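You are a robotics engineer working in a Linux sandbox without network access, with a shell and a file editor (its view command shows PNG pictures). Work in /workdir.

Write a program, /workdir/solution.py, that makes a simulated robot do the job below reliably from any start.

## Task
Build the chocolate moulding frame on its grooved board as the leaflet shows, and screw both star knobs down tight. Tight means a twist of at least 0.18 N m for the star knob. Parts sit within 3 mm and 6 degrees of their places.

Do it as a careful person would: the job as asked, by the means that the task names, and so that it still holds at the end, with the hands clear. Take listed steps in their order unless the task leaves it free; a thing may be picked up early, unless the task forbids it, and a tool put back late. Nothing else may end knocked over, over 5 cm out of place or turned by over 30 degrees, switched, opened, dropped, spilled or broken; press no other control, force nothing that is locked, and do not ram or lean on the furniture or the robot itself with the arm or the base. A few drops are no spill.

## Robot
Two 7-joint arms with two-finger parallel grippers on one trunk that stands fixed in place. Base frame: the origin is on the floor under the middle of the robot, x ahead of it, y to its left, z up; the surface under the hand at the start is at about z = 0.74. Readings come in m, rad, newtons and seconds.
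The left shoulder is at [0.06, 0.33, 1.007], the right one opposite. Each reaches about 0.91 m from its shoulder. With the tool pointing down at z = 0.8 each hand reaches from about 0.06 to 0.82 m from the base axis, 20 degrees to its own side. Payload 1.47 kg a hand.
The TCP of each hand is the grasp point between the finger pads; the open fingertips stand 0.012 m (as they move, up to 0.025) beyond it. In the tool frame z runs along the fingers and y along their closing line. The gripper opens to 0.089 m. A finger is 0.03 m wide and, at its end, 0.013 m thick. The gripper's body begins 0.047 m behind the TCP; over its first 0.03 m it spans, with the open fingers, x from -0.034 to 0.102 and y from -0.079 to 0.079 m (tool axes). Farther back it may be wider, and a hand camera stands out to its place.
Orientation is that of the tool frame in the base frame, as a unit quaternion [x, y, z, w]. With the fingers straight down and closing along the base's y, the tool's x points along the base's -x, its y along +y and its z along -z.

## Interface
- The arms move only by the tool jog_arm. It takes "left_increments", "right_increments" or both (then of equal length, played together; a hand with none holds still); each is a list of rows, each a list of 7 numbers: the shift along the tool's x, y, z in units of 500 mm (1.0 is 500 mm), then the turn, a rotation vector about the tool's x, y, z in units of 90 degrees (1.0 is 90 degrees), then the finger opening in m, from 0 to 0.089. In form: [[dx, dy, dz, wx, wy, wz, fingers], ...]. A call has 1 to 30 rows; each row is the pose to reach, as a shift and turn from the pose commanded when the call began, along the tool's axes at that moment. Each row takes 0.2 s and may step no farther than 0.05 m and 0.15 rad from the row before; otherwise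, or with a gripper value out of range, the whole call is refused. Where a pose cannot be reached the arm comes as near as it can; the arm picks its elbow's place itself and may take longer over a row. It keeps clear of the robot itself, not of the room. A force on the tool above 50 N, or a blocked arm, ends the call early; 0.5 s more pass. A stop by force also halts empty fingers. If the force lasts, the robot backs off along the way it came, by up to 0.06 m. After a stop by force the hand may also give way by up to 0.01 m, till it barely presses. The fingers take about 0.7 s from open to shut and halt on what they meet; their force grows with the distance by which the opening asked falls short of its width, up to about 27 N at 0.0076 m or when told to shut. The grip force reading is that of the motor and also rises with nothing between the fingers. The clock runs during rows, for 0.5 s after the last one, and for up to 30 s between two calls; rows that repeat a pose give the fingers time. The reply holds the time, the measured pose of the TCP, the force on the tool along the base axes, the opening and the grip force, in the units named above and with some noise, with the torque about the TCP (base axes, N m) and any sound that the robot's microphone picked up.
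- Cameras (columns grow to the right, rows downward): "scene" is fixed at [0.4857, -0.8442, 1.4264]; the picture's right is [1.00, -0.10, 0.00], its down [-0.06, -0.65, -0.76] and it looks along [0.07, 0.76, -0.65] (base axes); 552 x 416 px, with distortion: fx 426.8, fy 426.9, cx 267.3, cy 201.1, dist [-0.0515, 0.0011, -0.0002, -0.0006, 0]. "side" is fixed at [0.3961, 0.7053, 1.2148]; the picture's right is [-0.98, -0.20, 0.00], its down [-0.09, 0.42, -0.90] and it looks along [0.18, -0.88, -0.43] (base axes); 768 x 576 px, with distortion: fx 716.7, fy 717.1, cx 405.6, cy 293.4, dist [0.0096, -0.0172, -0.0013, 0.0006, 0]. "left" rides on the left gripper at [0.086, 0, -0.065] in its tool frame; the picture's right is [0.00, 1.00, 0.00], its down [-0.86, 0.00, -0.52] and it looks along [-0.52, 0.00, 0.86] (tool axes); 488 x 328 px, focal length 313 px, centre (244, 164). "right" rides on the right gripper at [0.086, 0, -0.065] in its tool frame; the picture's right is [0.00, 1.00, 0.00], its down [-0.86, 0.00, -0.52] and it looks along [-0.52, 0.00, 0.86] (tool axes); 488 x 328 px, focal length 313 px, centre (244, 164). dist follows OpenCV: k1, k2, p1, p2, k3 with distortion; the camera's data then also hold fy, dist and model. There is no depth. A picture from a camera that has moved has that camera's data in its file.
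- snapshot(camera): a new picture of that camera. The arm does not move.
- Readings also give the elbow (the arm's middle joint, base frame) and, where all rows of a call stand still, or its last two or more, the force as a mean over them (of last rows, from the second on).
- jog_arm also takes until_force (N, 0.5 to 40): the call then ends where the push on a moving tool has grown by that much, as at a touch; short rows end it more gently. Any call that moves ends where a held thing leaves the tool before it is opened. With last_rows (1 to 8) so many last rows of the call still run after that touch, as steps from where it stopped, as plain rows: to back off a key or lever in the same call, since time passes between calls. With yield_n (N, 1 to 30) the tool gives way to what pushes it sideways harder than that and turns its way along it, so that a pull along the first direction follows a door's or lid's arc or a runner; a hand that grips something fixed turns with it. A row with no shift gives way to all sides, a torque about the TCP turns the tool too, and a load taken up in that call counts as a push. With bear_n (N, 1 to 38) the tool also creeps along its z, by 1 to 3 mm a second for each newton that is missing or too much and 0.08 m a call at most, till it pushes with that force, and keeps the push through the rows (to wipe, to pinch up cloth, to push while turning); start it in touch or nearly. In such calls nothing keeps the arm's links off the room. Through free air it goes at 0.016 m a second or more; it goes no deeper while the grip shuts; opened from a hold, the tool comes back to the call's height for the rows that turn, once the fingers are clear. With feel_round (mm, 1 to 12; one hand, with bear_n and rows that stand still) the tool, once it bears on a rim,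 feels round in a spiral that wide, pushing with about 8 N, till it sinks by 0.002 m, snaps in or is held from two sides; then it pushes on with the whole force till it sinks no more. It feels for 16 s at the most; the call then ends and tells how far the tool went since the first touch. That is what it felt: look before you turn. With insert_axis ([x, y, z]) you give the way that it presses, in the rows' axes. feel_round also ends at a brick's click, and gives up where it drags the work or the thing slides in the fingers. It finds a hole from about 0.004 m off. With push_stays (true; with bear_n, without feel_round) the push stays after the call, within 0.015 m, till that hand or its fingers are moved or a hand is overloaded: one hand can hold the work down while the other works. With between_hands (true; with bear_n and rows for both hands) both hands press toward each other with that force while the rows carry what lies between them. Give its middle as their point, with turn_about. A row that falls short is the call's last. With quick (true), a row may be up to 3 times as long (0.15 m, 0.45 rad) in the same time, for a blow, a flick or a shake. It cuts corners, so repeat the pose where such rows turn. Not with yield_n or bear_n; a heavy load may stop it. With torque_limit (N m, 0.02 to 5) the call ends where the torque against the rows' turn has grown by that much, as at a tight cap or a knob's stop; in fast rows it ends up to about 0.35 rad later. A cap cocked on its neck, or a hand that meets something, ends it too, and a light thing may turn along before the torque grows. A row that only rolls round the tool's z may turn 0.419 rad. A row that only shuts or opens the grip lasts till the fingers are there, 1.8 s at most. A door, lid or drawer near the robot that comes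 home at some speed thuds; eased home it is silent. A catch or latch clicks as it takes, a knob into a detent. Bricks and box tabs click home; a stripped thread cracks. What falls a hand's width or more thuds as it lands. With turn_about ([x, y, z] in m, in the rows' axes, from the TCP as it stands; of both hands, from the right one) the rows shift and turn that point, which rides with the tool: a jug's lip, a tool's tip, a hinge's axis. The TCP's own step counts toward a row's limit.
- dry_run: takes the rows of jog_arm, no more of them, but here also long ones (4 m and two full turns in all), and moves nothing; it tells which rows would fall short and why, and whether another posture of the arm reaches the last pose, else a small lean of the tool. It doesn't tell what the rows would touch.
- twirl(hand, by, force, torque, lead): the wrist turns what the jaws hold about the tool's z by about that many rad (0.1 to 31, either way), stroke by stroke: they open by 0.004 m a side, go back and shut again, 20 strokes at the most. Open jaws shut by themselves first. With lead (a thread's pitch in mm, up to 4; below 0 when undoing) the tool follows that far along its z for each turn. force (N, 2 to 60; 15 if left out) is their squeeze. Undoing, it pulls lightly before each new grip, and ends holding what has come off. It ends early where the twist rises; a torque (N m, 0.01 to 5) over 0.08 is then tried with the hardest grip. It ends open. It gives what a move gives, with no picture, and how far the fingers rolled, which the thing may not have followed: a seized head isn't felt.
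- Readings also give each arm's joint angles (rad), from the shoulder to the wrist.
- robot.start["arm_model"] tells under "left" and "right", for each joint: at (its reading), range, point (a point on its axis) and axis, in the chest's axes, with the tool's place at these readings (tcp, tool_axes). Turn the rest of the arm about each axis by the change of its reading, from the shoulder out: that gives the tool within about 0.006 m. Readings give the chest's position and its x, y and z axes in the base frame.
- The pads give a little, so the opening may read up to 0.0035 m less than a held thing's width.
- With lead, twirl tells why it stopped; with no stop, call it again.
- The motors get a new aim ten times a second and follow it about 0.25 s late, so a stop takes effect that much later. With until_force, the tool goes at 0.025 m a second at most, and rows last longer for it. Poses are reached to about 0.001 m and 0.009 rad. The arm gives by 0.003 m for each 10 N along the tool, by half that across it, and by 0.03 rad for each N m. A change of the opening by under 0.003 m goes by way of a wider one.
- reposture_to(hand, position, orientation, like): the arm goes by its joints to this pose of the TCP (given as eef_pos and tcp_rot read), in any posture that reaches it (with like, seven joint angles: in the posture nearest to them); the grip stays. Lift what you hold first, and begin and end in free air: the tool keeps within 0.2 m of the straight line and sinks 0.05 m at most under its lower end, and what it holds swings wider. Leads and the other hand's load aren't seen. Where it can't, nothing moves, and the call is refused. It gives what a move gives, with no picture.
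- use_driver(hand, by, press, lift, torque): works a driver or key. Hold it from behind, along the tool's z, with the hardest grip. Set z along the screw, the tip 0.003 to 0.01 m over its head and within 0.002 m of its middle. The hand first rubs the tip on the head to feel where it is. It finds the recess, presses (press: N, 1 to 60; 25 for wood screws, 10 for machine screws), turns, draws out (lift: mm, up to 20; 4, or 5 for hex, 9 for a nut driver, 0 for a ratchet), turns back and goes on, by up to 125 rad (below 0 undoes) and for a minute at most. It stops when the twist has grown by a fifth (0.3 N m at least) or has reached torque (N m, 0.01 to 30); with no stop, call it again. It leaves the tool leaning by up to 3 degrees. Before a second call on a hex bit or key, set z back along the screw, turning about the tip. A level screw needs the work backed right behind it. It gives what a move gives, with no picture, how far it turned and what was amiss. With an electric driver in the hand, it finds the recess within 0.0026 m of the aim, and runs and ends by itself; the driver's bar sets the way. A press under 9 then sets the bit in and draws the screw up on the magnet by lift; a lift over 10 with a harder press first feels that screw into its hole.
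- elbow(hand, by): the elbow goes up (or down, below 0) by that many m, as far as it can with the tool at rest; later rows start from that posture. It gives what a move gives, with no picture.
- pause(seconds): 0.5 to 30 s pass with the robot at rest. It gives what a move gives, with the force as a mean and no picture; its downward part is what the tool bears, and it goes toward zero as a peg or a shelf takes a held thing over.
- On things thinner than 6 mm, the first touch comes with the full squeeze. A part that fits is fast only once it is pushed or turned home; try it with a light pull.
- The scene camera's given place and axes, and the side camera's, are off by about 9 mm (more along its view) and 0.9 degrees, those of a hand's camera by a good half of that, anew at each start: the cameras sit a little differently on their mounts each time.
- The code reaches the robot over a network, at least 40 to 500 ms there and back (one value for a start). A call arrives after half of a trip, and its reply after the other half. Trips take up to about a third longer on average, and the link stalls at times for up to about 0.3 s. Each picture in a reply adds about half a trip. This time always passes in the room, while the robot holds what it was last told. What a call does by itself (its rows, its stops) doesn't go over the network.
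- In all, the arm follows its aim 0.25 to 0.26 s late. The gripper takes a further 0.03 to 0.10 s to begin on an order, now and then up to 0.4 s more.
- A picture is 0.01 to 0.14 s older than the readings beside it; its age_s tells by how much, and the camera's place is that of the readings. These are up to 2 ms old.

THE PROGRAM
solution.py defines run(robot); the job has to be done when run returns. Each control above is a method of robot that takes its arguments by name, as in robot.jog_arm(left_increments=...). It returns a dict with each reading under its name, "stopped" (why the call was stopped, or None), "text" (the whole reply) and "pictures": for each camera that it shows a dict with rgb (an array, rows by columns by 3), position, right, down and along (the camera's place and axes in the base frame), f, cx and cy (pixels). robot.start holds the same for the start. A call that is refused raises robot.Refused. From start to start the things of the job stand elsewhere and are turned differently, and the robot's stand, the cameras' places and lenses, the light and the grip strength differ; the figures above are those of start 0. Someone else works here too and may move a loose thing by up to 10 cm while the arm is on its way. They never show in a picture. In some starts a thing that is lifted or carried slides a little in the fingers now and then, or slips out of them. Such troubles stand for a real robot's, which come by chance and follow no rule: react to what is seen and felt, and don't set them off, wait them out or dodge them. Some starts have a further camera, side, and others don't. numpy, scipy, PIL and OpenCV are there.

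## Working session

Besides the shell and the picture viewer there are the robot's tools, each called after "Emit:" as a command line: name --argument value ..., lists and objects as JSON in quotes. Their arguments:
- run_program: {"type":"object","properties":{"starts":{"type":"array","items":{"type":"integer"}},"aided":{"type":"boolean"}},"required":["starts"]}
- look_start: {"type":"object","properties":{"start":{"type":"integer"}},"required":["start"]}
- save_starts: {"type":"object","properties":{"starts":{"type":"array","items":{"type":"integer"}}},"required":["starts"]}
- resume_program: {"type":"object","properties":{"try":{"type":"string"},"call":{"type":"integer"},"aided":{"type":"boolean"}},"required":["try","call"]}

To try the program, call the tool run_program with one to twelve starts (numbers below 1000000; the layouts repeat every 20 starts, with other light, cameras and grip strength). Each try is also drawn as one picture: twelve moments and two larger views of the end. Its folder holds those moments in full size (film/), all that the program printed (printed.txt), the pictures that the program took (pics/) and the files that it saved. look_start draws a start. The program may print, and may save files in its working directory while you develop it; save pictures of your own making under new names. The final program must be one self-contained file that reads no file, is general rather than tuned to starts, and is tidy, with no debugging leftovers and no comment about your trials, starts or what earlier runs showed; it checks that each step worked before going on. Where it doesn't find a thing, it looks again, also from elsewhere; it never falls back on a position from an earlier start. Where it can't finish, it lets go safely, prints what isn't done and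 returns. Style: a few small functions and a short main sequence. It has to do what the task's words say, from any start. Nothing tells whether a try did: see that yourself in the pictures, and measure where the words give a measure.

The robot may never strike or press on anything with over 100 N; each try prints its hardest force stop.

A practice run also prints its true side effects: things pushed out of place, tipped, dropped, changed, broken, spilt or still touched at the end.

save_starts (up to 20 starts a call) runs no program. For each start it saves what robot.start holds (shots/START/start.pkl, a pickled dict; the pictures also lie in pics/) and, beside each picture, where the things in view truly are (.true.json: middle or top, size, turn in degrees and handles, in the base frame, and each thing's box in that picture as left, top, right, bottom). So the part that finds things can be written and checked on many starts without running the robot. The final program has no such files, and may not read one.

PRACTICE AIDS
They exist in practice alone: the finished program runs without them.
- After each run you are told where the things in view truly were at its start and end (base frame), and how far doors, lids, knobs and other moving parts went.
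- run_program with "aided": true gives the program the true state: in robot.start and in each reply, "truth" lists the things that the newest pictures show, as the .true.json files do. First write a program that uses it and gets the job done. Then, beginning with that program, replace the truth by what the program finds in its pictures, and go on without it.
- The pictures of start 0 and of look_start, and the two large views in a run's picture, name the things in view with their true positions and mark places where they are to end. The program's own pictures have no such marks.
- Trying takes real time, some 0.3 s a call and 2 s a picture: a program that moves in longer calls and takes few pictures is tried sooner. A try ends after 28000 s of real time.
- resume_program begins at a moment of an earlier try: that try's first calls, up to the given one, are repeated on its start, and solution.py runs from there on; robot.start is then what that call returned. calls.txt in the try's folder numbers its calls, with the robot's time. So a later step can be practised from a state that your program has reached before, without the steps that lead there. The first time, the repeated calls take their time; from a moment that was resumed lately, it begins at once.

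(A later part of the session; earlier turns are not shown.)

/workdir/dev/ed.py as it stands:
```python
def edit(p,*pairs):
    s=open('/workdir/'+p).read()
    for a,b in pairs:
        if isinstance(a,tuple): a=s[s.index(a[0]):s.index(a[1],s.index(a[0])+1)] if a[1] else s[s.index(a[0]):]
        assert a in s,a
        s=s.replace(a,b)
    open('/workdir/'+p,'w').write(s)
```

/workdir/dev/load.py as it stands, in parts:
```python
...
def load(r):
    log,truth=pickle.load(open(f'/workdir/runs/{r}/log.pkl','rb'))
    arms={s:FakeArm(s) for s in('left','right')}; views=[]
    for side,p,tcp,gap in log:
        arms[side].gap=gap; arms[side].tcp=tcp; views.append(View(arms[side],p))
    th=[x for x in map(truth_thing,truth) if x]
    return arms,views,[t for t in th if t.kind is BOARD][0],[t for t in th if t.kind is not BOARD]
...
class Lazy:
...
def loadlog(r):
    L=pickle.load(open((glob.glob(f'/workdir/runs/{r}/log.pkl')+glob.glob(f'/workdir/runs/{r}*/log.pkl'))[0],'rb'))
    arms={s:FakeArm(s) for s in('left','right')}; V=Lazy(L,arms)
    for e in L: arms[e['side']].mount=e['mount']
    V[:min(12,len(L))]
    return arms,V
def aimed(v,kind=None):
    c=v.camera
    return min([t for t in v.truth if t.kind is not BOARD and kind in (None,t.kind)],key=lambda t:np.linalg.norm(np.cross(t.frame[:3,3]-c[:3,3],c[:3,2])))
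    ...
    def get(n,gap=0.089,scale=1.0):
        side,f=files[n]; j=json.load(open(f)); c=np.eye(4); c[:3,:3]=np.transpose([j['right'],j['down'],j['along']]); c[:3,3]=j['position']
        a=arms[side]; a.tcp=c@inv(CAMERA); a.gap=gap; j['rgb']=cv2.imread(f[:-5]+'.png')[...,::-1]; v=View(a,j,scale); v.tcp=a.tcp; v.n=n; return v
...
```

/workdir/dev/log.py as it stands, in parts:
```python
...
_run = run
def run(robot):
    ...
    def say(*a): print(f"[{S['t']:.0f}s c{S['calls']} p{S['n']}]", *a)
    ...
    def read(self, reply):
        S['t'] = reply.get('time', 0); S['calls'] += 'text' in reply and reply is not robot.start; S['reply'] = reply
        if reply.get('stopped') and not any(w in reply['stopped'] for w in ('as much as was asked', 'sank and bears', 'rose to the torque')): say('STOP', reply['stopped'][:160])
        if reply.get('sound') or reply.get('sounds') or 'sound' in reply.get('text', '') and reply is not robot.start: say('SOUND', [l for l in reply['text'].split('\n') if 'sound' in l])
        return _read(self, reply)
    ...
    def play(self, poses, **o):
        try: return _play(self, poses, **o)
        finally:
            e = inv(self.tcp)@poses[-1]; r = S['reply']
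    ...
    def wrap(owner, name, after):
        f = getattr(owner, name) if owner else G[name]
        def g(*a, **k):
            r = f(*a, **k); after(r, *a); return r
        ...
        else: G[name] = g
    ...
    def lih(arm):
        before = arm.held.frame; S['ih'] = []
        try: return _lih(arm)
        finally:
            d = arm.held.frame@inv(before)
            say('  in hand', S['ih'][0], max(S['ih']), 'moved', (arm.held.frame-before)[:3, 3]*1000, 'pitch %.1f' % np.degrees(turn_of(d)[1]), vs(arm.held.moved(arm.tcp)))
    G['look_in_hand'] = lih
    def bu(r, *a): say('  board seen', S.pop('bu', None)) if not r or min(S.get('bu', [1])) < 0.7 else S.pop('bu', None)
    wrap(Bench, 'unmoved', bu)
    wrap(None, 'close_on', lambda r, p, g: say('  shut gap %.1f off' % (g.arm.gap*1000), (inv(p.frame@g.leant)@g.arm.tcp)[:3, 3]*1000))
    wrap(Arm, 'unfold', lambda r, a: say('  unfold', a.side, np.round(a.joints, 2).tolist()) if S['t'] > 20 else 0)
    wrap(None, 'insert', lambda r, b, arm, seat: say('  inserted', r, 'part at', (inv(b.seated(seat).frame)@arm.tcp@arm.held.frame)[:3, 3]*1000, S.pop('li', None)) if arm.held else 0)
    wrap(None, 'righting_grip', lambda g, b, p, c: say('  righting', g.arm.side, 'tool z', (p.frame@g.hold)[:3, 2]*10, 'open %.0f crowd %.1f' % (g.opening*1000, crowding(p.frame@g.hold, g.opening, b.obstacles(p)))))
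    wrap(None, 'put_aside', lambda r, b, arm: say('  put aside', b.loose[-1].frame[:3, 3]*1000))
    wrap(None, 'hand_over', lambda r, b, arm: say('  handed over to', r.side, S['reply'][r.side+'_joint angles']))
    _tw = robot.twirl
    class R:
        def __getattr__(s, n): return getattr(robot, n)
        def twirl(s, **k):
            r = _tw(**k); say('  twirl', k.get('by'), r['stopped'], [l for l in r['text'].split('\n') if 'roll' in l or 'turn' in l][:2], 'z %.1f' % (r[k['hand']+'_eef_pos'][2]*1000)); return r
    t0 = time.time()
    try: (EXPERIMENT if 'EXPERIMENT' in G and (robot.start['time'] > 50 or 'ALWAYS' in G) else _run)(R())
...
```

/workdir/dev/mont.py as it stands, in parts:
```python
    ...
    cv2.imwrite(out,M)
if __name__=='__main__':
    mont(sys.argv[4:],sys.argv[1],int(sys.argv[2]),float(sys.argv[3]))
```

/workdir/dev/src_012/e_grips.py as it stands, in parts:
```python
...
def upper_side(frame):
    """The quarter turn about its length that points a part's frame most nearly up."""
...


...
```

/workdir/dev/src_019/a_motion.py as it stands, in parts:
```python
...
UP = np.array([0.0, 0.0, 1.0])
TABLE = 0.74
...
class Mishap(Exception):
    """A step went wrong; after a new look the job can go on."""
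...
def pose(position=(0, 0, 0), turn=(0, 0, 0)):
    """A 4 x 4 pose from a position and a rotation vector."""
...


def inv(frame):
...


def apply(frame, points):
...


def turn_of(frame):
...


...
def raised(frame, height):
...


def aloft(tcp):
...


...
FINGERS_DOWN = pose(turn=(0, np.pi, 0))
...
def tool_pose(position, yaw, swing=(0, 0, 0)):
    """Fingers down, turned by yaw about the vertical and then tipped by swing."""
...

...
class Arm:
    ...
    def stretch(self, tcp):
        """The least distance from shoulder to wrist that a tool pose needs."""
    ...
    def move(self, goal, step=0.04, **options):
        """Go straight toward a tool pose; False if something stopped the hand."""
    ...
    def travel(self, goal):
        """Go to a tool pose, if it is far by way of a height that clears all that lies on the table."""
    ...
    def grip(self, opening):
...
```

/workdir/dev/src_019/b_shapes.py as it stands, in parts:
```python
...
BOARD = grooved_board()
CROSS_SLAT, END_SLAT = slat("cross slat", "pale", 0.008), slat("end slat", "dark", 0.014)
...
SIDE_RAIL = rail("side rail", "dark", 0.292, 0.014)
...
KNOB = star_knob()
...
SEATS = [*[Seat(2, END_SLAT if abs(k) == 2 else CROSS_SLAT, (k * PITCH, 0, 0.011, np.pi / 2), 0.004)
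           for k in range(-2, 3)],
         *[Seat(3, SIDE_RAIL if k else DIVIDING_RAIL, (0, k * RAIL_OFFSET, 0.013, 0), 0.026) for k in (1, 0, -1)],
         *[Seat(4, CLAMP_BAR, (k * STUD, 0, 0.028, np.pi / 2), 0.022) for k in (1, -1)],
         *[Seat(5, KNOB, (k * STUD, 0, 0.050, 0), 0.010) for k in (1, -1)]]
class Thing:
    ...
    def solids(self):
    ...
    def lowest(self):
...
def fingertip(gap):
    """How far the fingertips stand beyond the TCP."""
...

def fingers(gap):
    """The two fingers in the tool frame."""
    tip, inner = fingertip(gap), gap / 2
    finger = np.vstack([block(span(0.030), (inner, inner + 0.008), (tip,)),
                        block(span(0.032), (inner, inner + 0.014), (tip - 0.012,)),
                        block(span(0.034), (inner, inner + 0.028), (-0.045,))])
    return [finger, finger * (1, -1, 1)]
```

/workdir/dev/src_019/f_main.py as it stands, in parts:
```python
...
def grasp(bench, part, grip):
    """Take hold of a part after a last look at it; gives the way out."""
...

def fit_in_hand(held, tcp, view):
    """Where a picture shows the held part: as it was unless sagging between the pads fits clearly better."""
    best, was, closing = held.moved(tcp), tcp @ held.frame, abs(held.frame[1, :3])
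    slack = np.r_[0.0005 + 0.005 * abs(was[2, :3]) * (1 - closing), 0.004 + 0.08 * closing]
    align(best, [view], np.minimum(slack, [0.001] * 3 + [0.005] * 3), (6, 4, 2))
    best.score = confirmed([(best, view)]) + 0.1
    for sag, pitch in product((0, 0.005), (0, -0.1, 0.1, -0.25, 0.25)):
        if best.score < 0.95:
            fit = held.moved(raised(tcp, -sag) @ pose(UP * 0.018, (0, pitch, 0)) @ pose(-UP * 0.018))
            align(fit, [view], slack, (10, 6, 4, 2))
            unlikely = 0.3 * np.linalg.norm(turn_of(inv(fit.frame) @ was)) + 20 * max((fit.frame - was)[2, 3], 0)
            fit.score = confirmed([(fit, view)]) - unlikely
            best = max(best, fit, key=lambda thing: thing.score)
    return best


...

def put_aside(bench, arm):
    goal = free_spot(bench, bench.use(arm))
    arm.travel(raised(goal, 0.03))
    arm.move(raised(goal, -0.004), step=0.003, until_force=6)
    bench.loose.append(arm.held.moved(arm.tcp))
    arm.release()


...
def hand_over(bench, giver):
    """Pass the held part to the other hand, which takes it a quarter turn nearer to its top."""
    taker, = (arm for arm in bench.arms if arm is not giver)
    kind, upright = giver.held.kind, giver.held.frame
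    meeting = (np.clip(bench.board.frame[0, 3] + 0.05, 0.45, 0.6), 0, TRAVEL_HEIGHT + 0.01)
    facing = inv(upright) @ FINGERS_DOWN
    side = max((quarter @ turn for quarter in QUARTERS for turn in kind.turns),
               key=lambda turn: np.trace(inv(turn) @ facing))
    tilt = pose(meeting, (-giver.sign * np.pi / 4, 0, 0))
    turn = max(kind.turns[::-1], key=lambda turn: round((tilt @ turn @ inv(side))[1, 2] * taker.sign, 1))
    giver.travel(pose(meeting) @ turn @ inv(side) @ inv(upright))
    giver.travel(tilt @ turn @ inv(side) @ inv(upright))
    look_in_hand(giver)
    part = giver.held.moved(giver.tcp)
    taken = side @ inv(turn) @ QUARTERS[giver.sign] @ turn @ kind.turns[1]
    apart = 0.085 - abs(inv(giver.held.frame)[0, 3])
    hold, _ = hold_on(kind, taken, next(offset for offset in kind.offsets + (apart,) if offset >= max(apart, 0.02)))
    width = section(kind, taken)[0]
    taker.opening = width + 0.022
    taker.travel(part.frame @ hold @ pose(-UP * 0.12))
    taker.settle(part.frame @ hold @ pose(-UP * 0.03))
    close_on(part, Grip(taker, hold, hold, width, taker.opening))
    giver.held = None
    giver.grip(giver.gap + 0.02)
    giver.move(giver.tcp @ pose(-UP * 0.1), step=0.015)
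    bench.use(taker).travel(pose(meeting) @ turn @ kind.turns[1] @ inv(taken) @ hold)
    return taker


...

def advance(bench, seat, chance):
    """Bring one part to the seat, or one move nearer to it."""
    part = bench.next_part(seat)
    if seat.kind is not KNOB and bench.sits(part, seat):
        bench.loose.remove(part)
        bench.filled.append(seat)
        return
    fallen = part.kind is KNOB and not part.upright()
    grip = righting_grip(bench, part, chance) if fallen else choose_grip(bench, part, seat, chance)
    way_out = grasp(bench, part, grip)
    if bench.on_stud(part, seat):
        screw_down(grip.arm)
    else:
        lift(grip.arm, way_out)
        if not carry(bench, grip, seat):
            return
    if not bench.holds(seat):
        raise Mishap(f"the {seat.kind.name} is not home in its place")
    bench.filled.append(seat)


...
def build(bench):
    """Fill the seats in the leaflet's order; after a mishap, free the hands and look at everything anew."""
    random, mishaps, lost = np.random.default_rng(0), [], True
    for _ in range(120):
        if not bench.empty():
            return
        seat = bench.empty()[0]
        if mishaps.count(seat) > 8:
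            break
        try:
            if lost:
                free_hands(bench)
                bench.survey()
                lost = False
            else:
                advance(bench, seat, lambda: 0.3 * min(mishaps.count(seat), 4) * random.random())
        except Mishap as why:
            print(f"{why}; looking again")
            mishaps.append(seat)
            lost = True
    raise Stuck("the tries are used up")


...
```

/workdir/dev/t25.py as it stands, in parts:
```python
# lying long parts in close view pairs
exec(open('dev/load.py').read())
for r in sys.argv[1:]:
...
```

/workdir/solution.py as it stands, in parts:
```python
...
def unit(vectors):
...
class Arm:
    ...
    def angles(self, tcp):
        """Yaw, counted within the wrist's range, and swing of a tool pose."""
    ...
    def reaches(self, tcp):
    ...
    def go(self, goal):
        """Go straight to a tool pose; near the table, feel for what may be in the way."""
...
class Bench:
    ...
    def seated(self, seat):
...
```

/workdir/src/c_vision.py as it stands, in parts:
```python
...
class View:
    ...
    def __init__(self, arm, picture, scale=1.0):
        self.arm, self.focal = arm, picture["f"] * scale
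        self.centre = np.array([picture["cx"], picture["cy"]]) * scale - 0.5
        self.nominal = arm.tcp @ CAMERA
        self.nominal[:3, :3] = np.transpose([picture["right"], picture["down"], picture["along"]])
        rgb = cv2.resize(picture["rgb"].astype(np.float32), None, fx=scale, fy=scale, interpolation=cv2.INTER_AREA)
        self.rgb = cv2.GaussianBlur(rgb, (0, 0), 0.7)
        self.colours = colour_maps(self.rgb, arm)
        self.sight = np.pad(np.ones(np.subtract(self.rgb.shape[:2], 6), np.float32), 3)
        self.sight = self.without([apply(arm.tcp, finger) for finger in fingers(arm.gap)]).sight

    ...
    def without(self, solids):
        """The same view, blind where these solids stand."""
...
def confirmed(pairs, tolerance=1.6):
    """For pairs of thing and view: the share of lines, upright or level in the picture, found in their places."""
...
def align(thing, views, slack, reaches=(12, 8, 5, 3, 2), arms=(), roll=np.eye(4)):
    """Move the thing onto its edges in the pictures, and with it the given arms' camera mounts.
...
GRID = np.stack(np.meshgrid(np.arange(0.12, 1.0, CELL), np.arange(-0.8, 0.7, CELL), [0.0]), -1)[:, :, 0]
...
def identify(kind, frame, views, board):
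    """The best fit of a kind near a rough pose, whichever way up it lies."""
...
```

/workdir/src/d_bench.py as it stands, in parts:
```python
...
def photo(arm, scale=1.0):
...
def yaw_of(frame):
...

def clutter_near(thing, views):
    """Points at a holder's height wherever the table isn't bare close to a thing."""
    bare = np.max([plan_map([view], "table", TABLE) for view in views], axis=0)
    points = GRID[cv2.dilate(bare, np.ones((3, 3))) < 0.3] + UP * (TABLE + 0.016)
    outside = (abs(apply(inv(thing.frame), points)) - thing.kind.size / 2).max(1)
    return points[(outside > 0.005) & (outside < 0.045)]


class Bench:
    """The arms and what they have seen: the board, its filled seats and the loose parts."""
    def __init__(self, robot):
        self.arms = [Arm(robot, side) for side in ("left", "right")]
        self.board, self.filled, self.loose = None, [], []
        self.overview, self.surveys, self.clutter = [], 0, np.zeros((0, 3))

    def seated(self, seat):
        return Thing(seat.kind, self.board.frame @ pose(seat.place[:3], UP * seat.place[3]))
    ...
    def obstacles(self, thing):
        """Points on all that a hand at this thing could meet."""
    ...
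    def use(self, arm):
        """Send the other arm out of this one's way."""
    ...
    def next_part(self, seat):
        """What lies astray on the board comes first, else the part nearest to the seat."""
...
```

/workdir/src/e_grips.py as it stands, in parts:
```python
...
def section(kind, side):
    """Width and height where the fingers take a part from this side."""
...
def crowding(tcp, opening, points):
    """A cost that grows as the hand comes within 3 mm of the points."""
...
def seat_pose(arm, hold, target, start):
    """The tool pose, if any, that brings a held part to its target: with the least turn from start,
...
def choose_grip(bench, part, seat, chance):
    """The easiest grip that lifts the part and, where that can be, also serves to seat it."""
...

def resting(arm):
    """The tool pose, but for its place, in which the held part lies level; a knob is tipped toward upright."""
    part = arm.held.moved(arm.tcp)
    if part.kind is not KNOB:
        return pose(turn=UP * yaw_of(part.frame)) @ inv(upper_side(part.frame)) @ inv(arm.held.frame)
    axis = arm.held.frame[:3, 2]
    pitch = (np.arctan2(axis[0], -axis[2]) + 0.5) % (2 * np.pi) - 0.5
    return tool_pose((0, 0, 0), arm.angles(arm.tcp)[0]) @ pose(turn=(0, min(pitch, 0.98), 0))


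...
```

```bash
cd /workdir; export OMP_NUM_THREADS=1 OPENBLAS_NUM_THREADS=1; cat > /tmp/e.py <<'E'
exec(open('dev/ed.py').read())
edit('src/e_grips.py',
('''    part = arm.held.moved(arm.tcp)
    if part.kind is not KNOB:
        return pose(turn=UP * yaw_of(part.frame)) @ inv(upper_side(part.frame)) @ inv(arm.held.frame)
    axis = arm.held.frame[:3, 2]
''','''    held = arm.held.frame
    if arm.held.kind is not KNOB:
        return pose(turn=UP * yaw_of(arm.tcp @ held)) @ inv(held @ upper_side(FINGERS_DOWN @ held))
    axis = held[:3, 2]
'''),
('''def resting(arm):
''','''def dragging_way(bench, part, chance):
    """An arm, where its shut fingertips touch a hemmed-in part, and the shift that gives the part more room."""
    points = np.vstack([bench.obstacles(part), clutter_near(part, bench.overview, 0.12)])
    level, ways = pose(part.frame[:3, 3], UP * yaw_of(part.frame)), []
    length, (width, height) = part.kind.size[0], section(part.kind, upper_side(part.frame))
    x, y, _ = apply(inv(level), points[points[:, 2] > part.lowest() + 0.005]).T
    for along, across in product(np.arange(-4, 5) * 0.025, np.arange(-2, 3) * 0.012):
        swept = (abs(x - along / 2) < (length + abs(along)) / 2) & (abs(y - across / 2) < (width + abs(across)) / 2)
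        room = max(abs(y - across)[abs(x - along - offset) < 0.02].min(initial=width / 2 + 0.025)
                   for offset in part.kind.offsets)
        shift = level[:3, :3] @ (along, across, 0)
        for arm, quarter in product(bench.arms, range(4) if shift.any() else ()):
            start = tool_pose(apply(level, UP * (height / 2 + fingertip(0))), yaw_of(level) + quarter * np.pi / 2)
            way = [pose(share * shift) @ start for share in (0, 0.5, 1)]
            if all(map(arm.reaches, way)):
                cost = np.sqrt(swept.sum()) - 300 * room + 10 * np.linalg.norm(shift) + arm.stretch(start)
                ways.append((cost + max(crowding(tcp, 0, points) for tcp in way) + chance(), arm, start, shift))
    if not ways:
        raise Mishap(f"no fingertip gets onto the {part.kind.name}")
    return min(ways, key=lambda way: way[0])[1:]


def resting(arm):
'''))
edit('src/d_bench.py',
('''def clutter_near(thing, views):
    """Points at a holder's height wherever the table isn't bare close to a thing."""''','''def clutter_near(thing, views, reach=0.045):
    """Points at a holder's height wherever the table isn't bare within reach of a thing."""'''),
('(outside < 0.045)]','(outside < reach)]'))
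edit('src/f_main.py',
(('def fit_in_hand(','def put_aside('),'''def drag_free(bench, part, chance):
    """Press on a part that leaves the fingers no room, and slide it away from what hems it in."""
    arm, start, shift = dragging_way(bench, part, chance)
    bench.use(arm).opening = 0.0
    arm.travel(raised(start, 0.02))
    arm.move(raised(start, -0.004), step=0.002, until_force=3)
    arm.play([pose(share * shift) @ arm.tcp for share in np.linspace(-0.2, 1, 24).clip(0)], bear_n=5)
    arm.move(aloft(arm.tcp), step=0.01)


def fit_in_hand(held, tcp, views):
    """Where pictures show the held part: as it was unless sagging between the pads fits clearly better."""
    best, was, closing = held.moved(tcp), tcp @ held.frame, abs(held.frame[1, :3])
    slack = np.r_[0.0005 + 0.005 * np.maximum(abs(was[2, :3]), len(views) > 1) * (1 - closing), 0.004 + 0.08 * closing]
    align(best, views, np.minimum(slack, [0.001] * 3 + [0.005] * 3), (6, 4, 2))
    best.score = confirmed([(best, view) for view in views]) + 0.1
    for sag, pitch in product((0, 0.005), (0, -0.1, 0.1, -0.25, 0.25)):
        if best.score < 0.95:
            fit = held.moved(raised(tcp, -sag) @ pose(UP * 0.018, (0, pitch, 0)) @ pose(-UP * 0.018))
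            align(fit, views, slack, (10, 6, 4, 2))
            unlikely = 0.3 * np.linalg.norm(turn_of(inv(fit.frame) @ was)) + 20 * max((fit.frame - was)[2, 3], 0)
            fit.score = confirmed([(fit, view) for view in views]) - unlikely
            best = max(best, fit, key=lambda thing: thing.score)
    return best


def look_in_hand(arm, *other_views):
    """See how the held part sits in the fingers by now; gives the hand's own picture without the part."""
    view = photo(arm, 0.5)
    part = fit_in_hand(arm.held, arm.tcp, [view, *[other.without(arm.fingers()) for other in other_views]])
    if part.score < 0.45:
        raise Mishap(f"the {part.kind.name} sits askew in the fingers")
    slide = inv(arm.tcp) @ part.frame @ inv(arm.held.frame)
    shift, pitch = (apply(slide, UP * 0.018) - UP * 0.018) * (1, 0, 1), turn_of(slide) * (0, 1, 0)
    shift *= np.linalg.norm(shift) > 0.002
    pitch *= np.linalg.norm(pitch) * part.kind.size[0] > 0.005
    arm.held = arm.held.moved(pose(UP * 0.018 + shift, pitch) @ pose(-UP * 0.018))
    return view.without(part.solids())


'''),
('''    look_in_hand(giver)
    part = giver.held.moved(giver.tcp)
    taken =''','''    taken ='''),
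('''    taker.travel(part.frame @ hold @ pose(-UP * 0.12))
''','''    taker.travel(giver.tcp @ giver.held.frame @ hold @ pose(-UP * 0.12))
    look_in_hand(giver, photo(taker, 0.7))
    part = giver.held.moved(giver.tcp)
'''),
('''def advance(bench, seat, chance):
    """Bring one part to the seat, or one move nearer to it."""
    part = bench.next_part(seat)
''','''def advance(bench, seat, tries):
    """Bring one part to the seat, or one move nearer to it; the more tries have failed, the more the way varies."""
    part, chance = bench.next_part(seat), lambda: 0.3 * min(tries, 4) * bench.random.random()
'''),
('''    way_out = grasp(bench, part, grip)
''','''    hemmed_in = part.kind is not KNOB and crowding(part.frame @ grip.leant, grip.opening, bench.obstacles(part)) > 0.9
    if hemmed_in and tries in (2, 4, 6):
        drag_free(bench, part, chance)
        raise Mishap(f"the {part.kind.name} had to be dragged free")
    way_out = grasp(bench, part, grip)
'''),
('''    random, mishaps, lost = np.random.default_rng(0), [], True
''','''    mishaps, lost = [], True
'''),
('''advance(bench, seat, lambda: 0.3 * min(mishaps.count(seat), 4) * random.random())''','''advance(bench, seat, mishaps.count(seat))'''))
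edit('src/d_bench.py',('''        self.overview, self.surveys, self.clutter = [], 0, np.zeros((0, 3))
''','''        self.overview, self.surveys, self.clutter = [], 0, np.zeros((0, 3))
        self.random = np.random.default_rng(0)
'''))
edit('src/f_main.py',('other.without(arm.fingers())','other.without(fingers(arm))'))
edit('src/c_vision.py',('self.without([apply(arm.tcp, finger) for finger in fingers(arm.gap)]).sight','self.without(fingers(arm)).sight'))
edit('src/b_shapes.py',('''def fingers(gap):
    """The two fingers in the tool frame."""
    tip, inner = fingertip(gap), gap / 2
''','''def fingers(arm):
    """An arm's two fingers as convex solids."""
    tip, inner = fingertip(arm.gap), arm.gap / 2
'''),('''    return [finger, finger * (1, -1, 1)]''','''    return [apply(arm.tcp, finger * (1, side, 1)) for side in (1, -1)]'''))
E
python3 /tmp/e.py; awk 'length>120 {print FILENAME": "FNR": "length}' src/*.py
cat > dev/t26.py <<'E'
# dragging plan on a logged situation: run, index of first sweep picture, index of first inspect picture, kind
exec(open('dev/load.py').read())
def case(run,i0,i1,kind):
    arms,V=loadlog(run)
    class R: start=pickle.load(open('shots/2/start.pkl','rb'))
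    b=Bench(R); b.overview=V[i0:i0+12]; vs=V[i1:i1+2]; th=vs[1].truth
    b.board=[t for t in th if t.kind is BOARD][0]; b.loose=[t for t in th if t.kind is not BOARD]
    if b.board.frame[1,0]<0: b.board.frame=b.board.frame@BOARD.turns[1]
    t=aimed(vs[1],kind); fit=identify(kind,t.frame,vs,b.board); b.loose[b.loose.index(t)]=fit; b.clutter=clutter_near(fit,vs)
    g=choose_grip(b,fit,[s for s in SEATS if s.kind is kind][0],lambda:0)
    print(run,fit.frame[:3,3],round(fit.score,2),'crowd',crowding(fit.frame@g.leant,g.opening,b.obstacles(fit)))
    t0=time.time(); arm,start,shift=dragging_way(b,fit,lambda:0); print(arm.side,start[:3,3],np.degrees(yaw_of(start)),shift*1000,'crowd',crowding(start,0,b.obstacles(fit)),time.time()-t0)
    moved=fit.moved(pose(shift)); b.loose[b.loose.index(fit)]=moved; b.clutter=clutter_near(fit,b.overview,0.12)
    g=choose_grip(b,moved,[s for s in SEATS if s.kind is kind][0],lambda:0); print(' after: crowd',crowding(moved.frame@g.leant,g.opening,b.obstacles(moved)))
def sweeps(run):
    L=loadlog(run)[1].L; return [(i,e['why'][-4:]) for i,e in enumerate(L) if i and e['why'][-4:]!=L[i-1]['why'][-4:]]
if __name__=='__main__':
    case('019_start42',37,53,CROSS_SLAT); case('019_start44',47,61,CROSS_SLAT); case('019_start44',30,44,CROSS_SLAT); case('019_start48',89,105,SIDE_RAIL)
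E
python3 dev/t26.py
```

```text
019_start42 [0.47 0.05 0.74] 0.83 crowd 6.559298411370295
left [0.47 0.05 0.77] -7.349431169822941 [ 99.18 -12.79   0.  ] crowd 6.972655033405573 2.2619717121124268
 after: crowd 0.0
019_start44 [0.37 0.16 0.74] 0.9 crowd 6.802700692275687
left [0.37 0.16 0.77] -95.72588422667101 [-75.82  -4.46   0.  ] crowd 7.078702775251177 1.5143482685089111
 after: crowd 0.11719733464405391
019_start44 [0.37 0.15 0.75] 0.9 crowd 1.6498317945390764
left [0.37 0.15 0.78] -4.638005921015456 [99.67 -8.09  0.  ] crowd 6.360938462962762 1.6988990306854248
 after: crowd 0.0
019_start48 [0.6  0.01 0.76] 0.73 crowd 0.0
left [0.6  0.01 0.79] 79.71797461124088 [23.61 -4.28  0.  ] crowd 0.0 1.6895856857299805
 after: crowd 0.0
```

```bash
cd /workdir; export OMP_NUM_THREADS=1 OPENBLAS_NUM_THREADS=1; cat > /tmp/v.py <<'E'
src=open('dev/t26.py').read().replace("    moved=fit","    P=b.obstacles(fit); c=np.array([crowding(start,0,p[None]) for p in P[np.linalg.norm(P-start[:3,3],axis=1)<0.1]]); Q=P[np.linalg.norm(P-start[:3,3],axis=1)<0.1]; k=np.argsort(-c)[:4]; print(c[k],Q[k]*1000,apply(inv(start),Q[k])*1000)\n    moved=fit")
exec(src)
E
python3 /tmp/v.py 2>&1 | head -40
```

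```text
019_start42 [0.47 0.05 0.74] 0.83 crowd 6.559298411370295
left [0.47 0.05 0.77] -7.349431169822941 [ 99.18 -12.79   0.  ] crowd 6.972655033405573 2.054969310760498
[6.97 6.83 6.43 6.21] [[462.  61. 756.]
 [465.  61. 756.]
 [474.  49. 756.]
 [468.  61. 756.]] [[-8.17 -5.35 16.63]
 [-5.2  -5.73 16.63]
 [ 5.26  5.02 16.63]
 [-2.22 -6.12 16.63]]
 after: crowd 0.0
019_start44 [0.37 0.16 0.74] 0.9 crowd 6.802700692275687
left [0.37 0.16 0.77] -95.72588422667101 [-75.82  -4.46   0.  ] crowd 7.078702775251177 1.6133661270141602
[7.08 6.87 6.38 5.85] [[369. 172. 756.]
 [369. 169. 756.]
 [369. 166. 756.]
 [381. 172. 756.]] [[-8.58  5.59 16.81]
 [-5.6   5.29 16.81]
 [-2.61  4.99 16.81]
 [-9.78 -6.35 16.81]]
 after: crowd 0.11719733464405391
019_start44 [0.37 0.15 0.75] 0.9 crowd 1.6498317945390764
left [0.37 0.15 0.78] -4.638005921015456 [99.67 -8.09  0.  ] crowd 6.360938462962762 1.8754324913024902
[6.36 5.98 5.61 5.25] [[378. 148. 756.]
 [375. 148. 756.]
 [360. 151. 756.]
 [363. 151. 756.]] [[ 9.22  6.02 19.41]
 [ 6.23  6.27 19.41]
 [-8.97  4.49 19.41]
 [-5.98  4.25 19.41]]
 after: crowd 0.0
019_start48 [0.6  0.01 0.76] 0.73 crowd 0.0
left [0.6  0.01 0.79] 79.71797461124088 [23.61 -4.28  0.  ] crowd 0.0 1.9632480144500732
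[0. 0. 0. 0.] [[564. -74. 756.]
 [567. -74. 756.]
 [555. -71. 756.]
 [558. -71. 756.]] [[-85.78 -20.63  35.6 ]
 [-85.24 -17.68  35.6 ]
 [-84.43 -30.02  35.6 ]
 [-83.9  -27.07  35.6 ]]
 after: crowd 0.0
```

```bash
cd /workdir; export OMP_NUM_THREADS=1 OPENBLAS_NUM_THREADS=1; cat > /tmp/e.py <<'E'
exec(open('dev/ed.py').read())
edit('src/d_bench.py',
('''    points = GRID[cv2.dilate(bare, np.ones((3, 3))) < 0.3] + UP * (TABLE + 0.016)
    outside = (abs(apply(inv(thing.frame), points)) - thing.kind.size / 2).max(1)
    return points[(outside > 0.005) & (outside < reach)]
''','''    cells = GRID[cv2.dilate(bare, np.ones((3, 3))) < 0.3]
    outside = (abs(apply(inv(thing.frame), cells + UP * thing.frame[2, 3])) - thing.kind.size / 2).max(1)
    return cells[(outside > 0.005) & (outside < reach)] + UP * (TABLE + 0.016)
'''))
edit('src/e_grips.py',
('''    points = np.vstack([bench.obstacles(part), clutter_near(part, bench.overview, 0.12)])
    level, ways''','''    points = np.vstack([bench.obstacles(part), clutter_near(part, bench.overview, 0.12)])
    points = points[np.linalg.norm(points - part.frame[:3, 3], axis=1) < 0.3]
    level, ways'''))
E
python3 /tmp/e.py; python3 dev/t26.py; grep -n "confirmed\|look_in_hand\|lih" dev/log.py | cut -c1-120
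```

```text
019_start42 [0.47 0.05 0.74] 0.83 crowd 6.559298411370295
left [0.47 0.05 0.77] -7.349431169822941 [ 99.18 -12.79   0.  ] crowd 0.000497451013026929 2.0363006591796875
 after: crowd 0.0
019_start44 [0.37 0.16 0.74] 0.9 crowd 6.802700692275687
left [0.37 0.16 0.77] -95.72588422667101 [-24.88   2.49   0.  ] crowd 0.0 1.1572575569152832
 after: crowd 0.0
019_start44 [0.37 0.15 0.75] 0.9 crowd 1.6498317945390764
left [0.37 0.15 0.78] -94.63800592101546 [-24.92   2.02   0.  ] crowd 0.0 1.7250409126281738
 after: crowd 0.013922025923662065
019_start48 [0.6  0.01 0.76] 0.73 crowd 0.0
left [0.6  0.01 0.79] 79.71797461124088 [23.61 -4.28  0.  ] crowd 0.0 1.5565669536590576
 after: crowd 0.0
61:    _conf = confirmed
68:    G['confirmed'] = conf
69:    _lih = look_in_hand
70:    def lih(arm):
72:        try: return _lih(arm)
76:    G['look_in_hand'] = lih
```

```bash
cd /workdir; export OMP_NUM_THREADS=1 OPENBLAS_NUM_THREADS=1; cat > /tmp/e.py <<'E'
exec(open('dev/ed.py').read())
edit('src/e_grips.py',('''    points = points[np.linalg.norm(points - part.frame[:3, 3], axis=1) < 0.3]
''',''))
edit('dev/log.py',('def lih(arm):','def lih(arm, *o):'),('return _lih(arm)','return _lih(arm, *o)'),("say('  in hand',","say('  in hand' + '2'*len(o),"),
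("    wrap(None, 'put_aside'","    wrap(None, 'dragging_way', lambda r, b, p, c: say('  drag', r[0].side, r[1][:3, 3]*1000, 'by', r[2]*1000))\n    wrap(None, 'put_aside'"))
E
python3 /tmp/e.py
cat > dev/exp9.py <<'E'
ALWAYS = 1
def EXPERIMENT(robot):
    """whole build with parts let go on purpose: where slips come, and into narrow gaps"""
    G = globals(); rnd = np.random.default_rng(int(sum(robot.start['left_eef_pos'])*1e4 + robot.start['pictures']['left']['rgb'].sum()) % 99991)
    todo = [SEATS[k] for k in (rnd.integers(0, 5), rnd.integers(5, 8), rnd.integers(8, 10), rnd.integers(10, 12))]
    _carry = carry
    def carry_(bench, grip, seat):
        if seat in todo and grip.arm.held.kind is seat.kind and grip.arm.held.frame[2, 2] < -0.6:
            todo.remove(seat); arm = grip.arm; t = 0
            mode = rnd.choice(['low', 'high', 'mid', 'gap'], p={2: [0, 0.2, 0.1, 0.7], 3: [0.1, 0.3, 0.2, 0.4], 4: [0.1, 0.3, 0.3, 0.3], 5: [0.2, 0.4, 0.4, 0]}[seat.step] if 'GAP' not in G else G['GAP'])
            goal = seat_pose(arm, inv(arm.held.frame), bench.seated(seat), arm.tcp); nxt = raised(arm.tcp, 0.02)
            if mode == 'gap':
                d, s = rnd.uniform(0.012, 0.022), rnd.uniform(-0.02, 0.02)
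                place = {2: (0.158+d, s, 0.035, np.pi/2), 3: (s, -0.1-d, 0.035, 0), 4: (-0.158-d, s, 0.04, np.pi/2)}[seat.step]
                if seat.step == 2 and bench.filled and rnd.random() < 0.35: place = (seat.place[0]-0.028, s, 0.045, np.pi/2); mode = 'beside'
                g = seat_pose(arm, inv(arm.held.frame), bench.seated(seat._replace(place=place)), arm.tcp)
                if g is not None:
                    part = g @ arm.held.frame; g = part @ pose(turn=(rnd.choice([-1, 1])*rnd.uniform(0.3, 0.6), 0, 0)) @ inv(arm.held.frame)
                if g is None or not arm.reaches(g): mode = 'high'
                else: arm.travel(g); nxt = arm.tcp
            if mode in ('high', 'mid'): arm.go(raised(arm.tcp, rnd.uniform(0.02, 0.07)) if mode == 'high' else aloft(arm.tcp)); nxt = raised(arm.tcp, 0.02)
            if mode == 'mid' and goal is not None:
                t = rnd.uniform(0.15, 0.8); (y0, s0), (y1, s1) = arm.angles(arm.tcp), arm.angles(goal); a, b = arm.tcp[:3, 3], aloft(goal)[:3, 3]
                arm.go(tool_pose(a+t*(b-a), y0+t*(y1-y0), s0+t*(s1-s0))); nxt = pose(unit(b-a)*0.02) @ arm.tcp
            name, arm.held, arm.opening = arm.held.kind.name, None, arm.gap+(0.03 if mode in ('gap', 'beside') else 0.006)
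            arm.play([nxt]*3)
            if mode in ('gap', 'beside'): arm.move(aloft(arm.tcp))
            arm.grip(0.0)
            print('SABOTAGED', name, mode, round(t, 2), [(x['centre'], x['tilt']) for x in robot.snapshot(camera='scene').get('truth', []) if x['name'] == name and (x['tilt'] > 5 or abs(x['centre'][2]-0.779) > 0.003)])
            raise Mishap('let go')
        return _carry(bench, grip, seat)
    G['carry'] = carry_
    _run(robot)
E
cat src/*.py dev/log.py dev/exp9.py > solution.py; python3 -c "exec(open('solution.py').read())"; python3 dev/t6.py 1 8 | cut -c1-250
```

```text
1 es:r28 p0.30 | cs:l30 | cs:l30 | cs:l30 | es:l30 | sr:r80 | dr:r80 | sr:r27 L0.12 RELAY | cb:r0 | cb:r0 | sk:r-0 | sk:r0 5.4
8 es:l30 | cs:l30 | cs:l30 | cs:l30 | es:l30 | sr:r80 | dr:r80 | sr:r80 | cb:r-0 | cb:r0 | sk:r-0 | sk:r0 5.8
```

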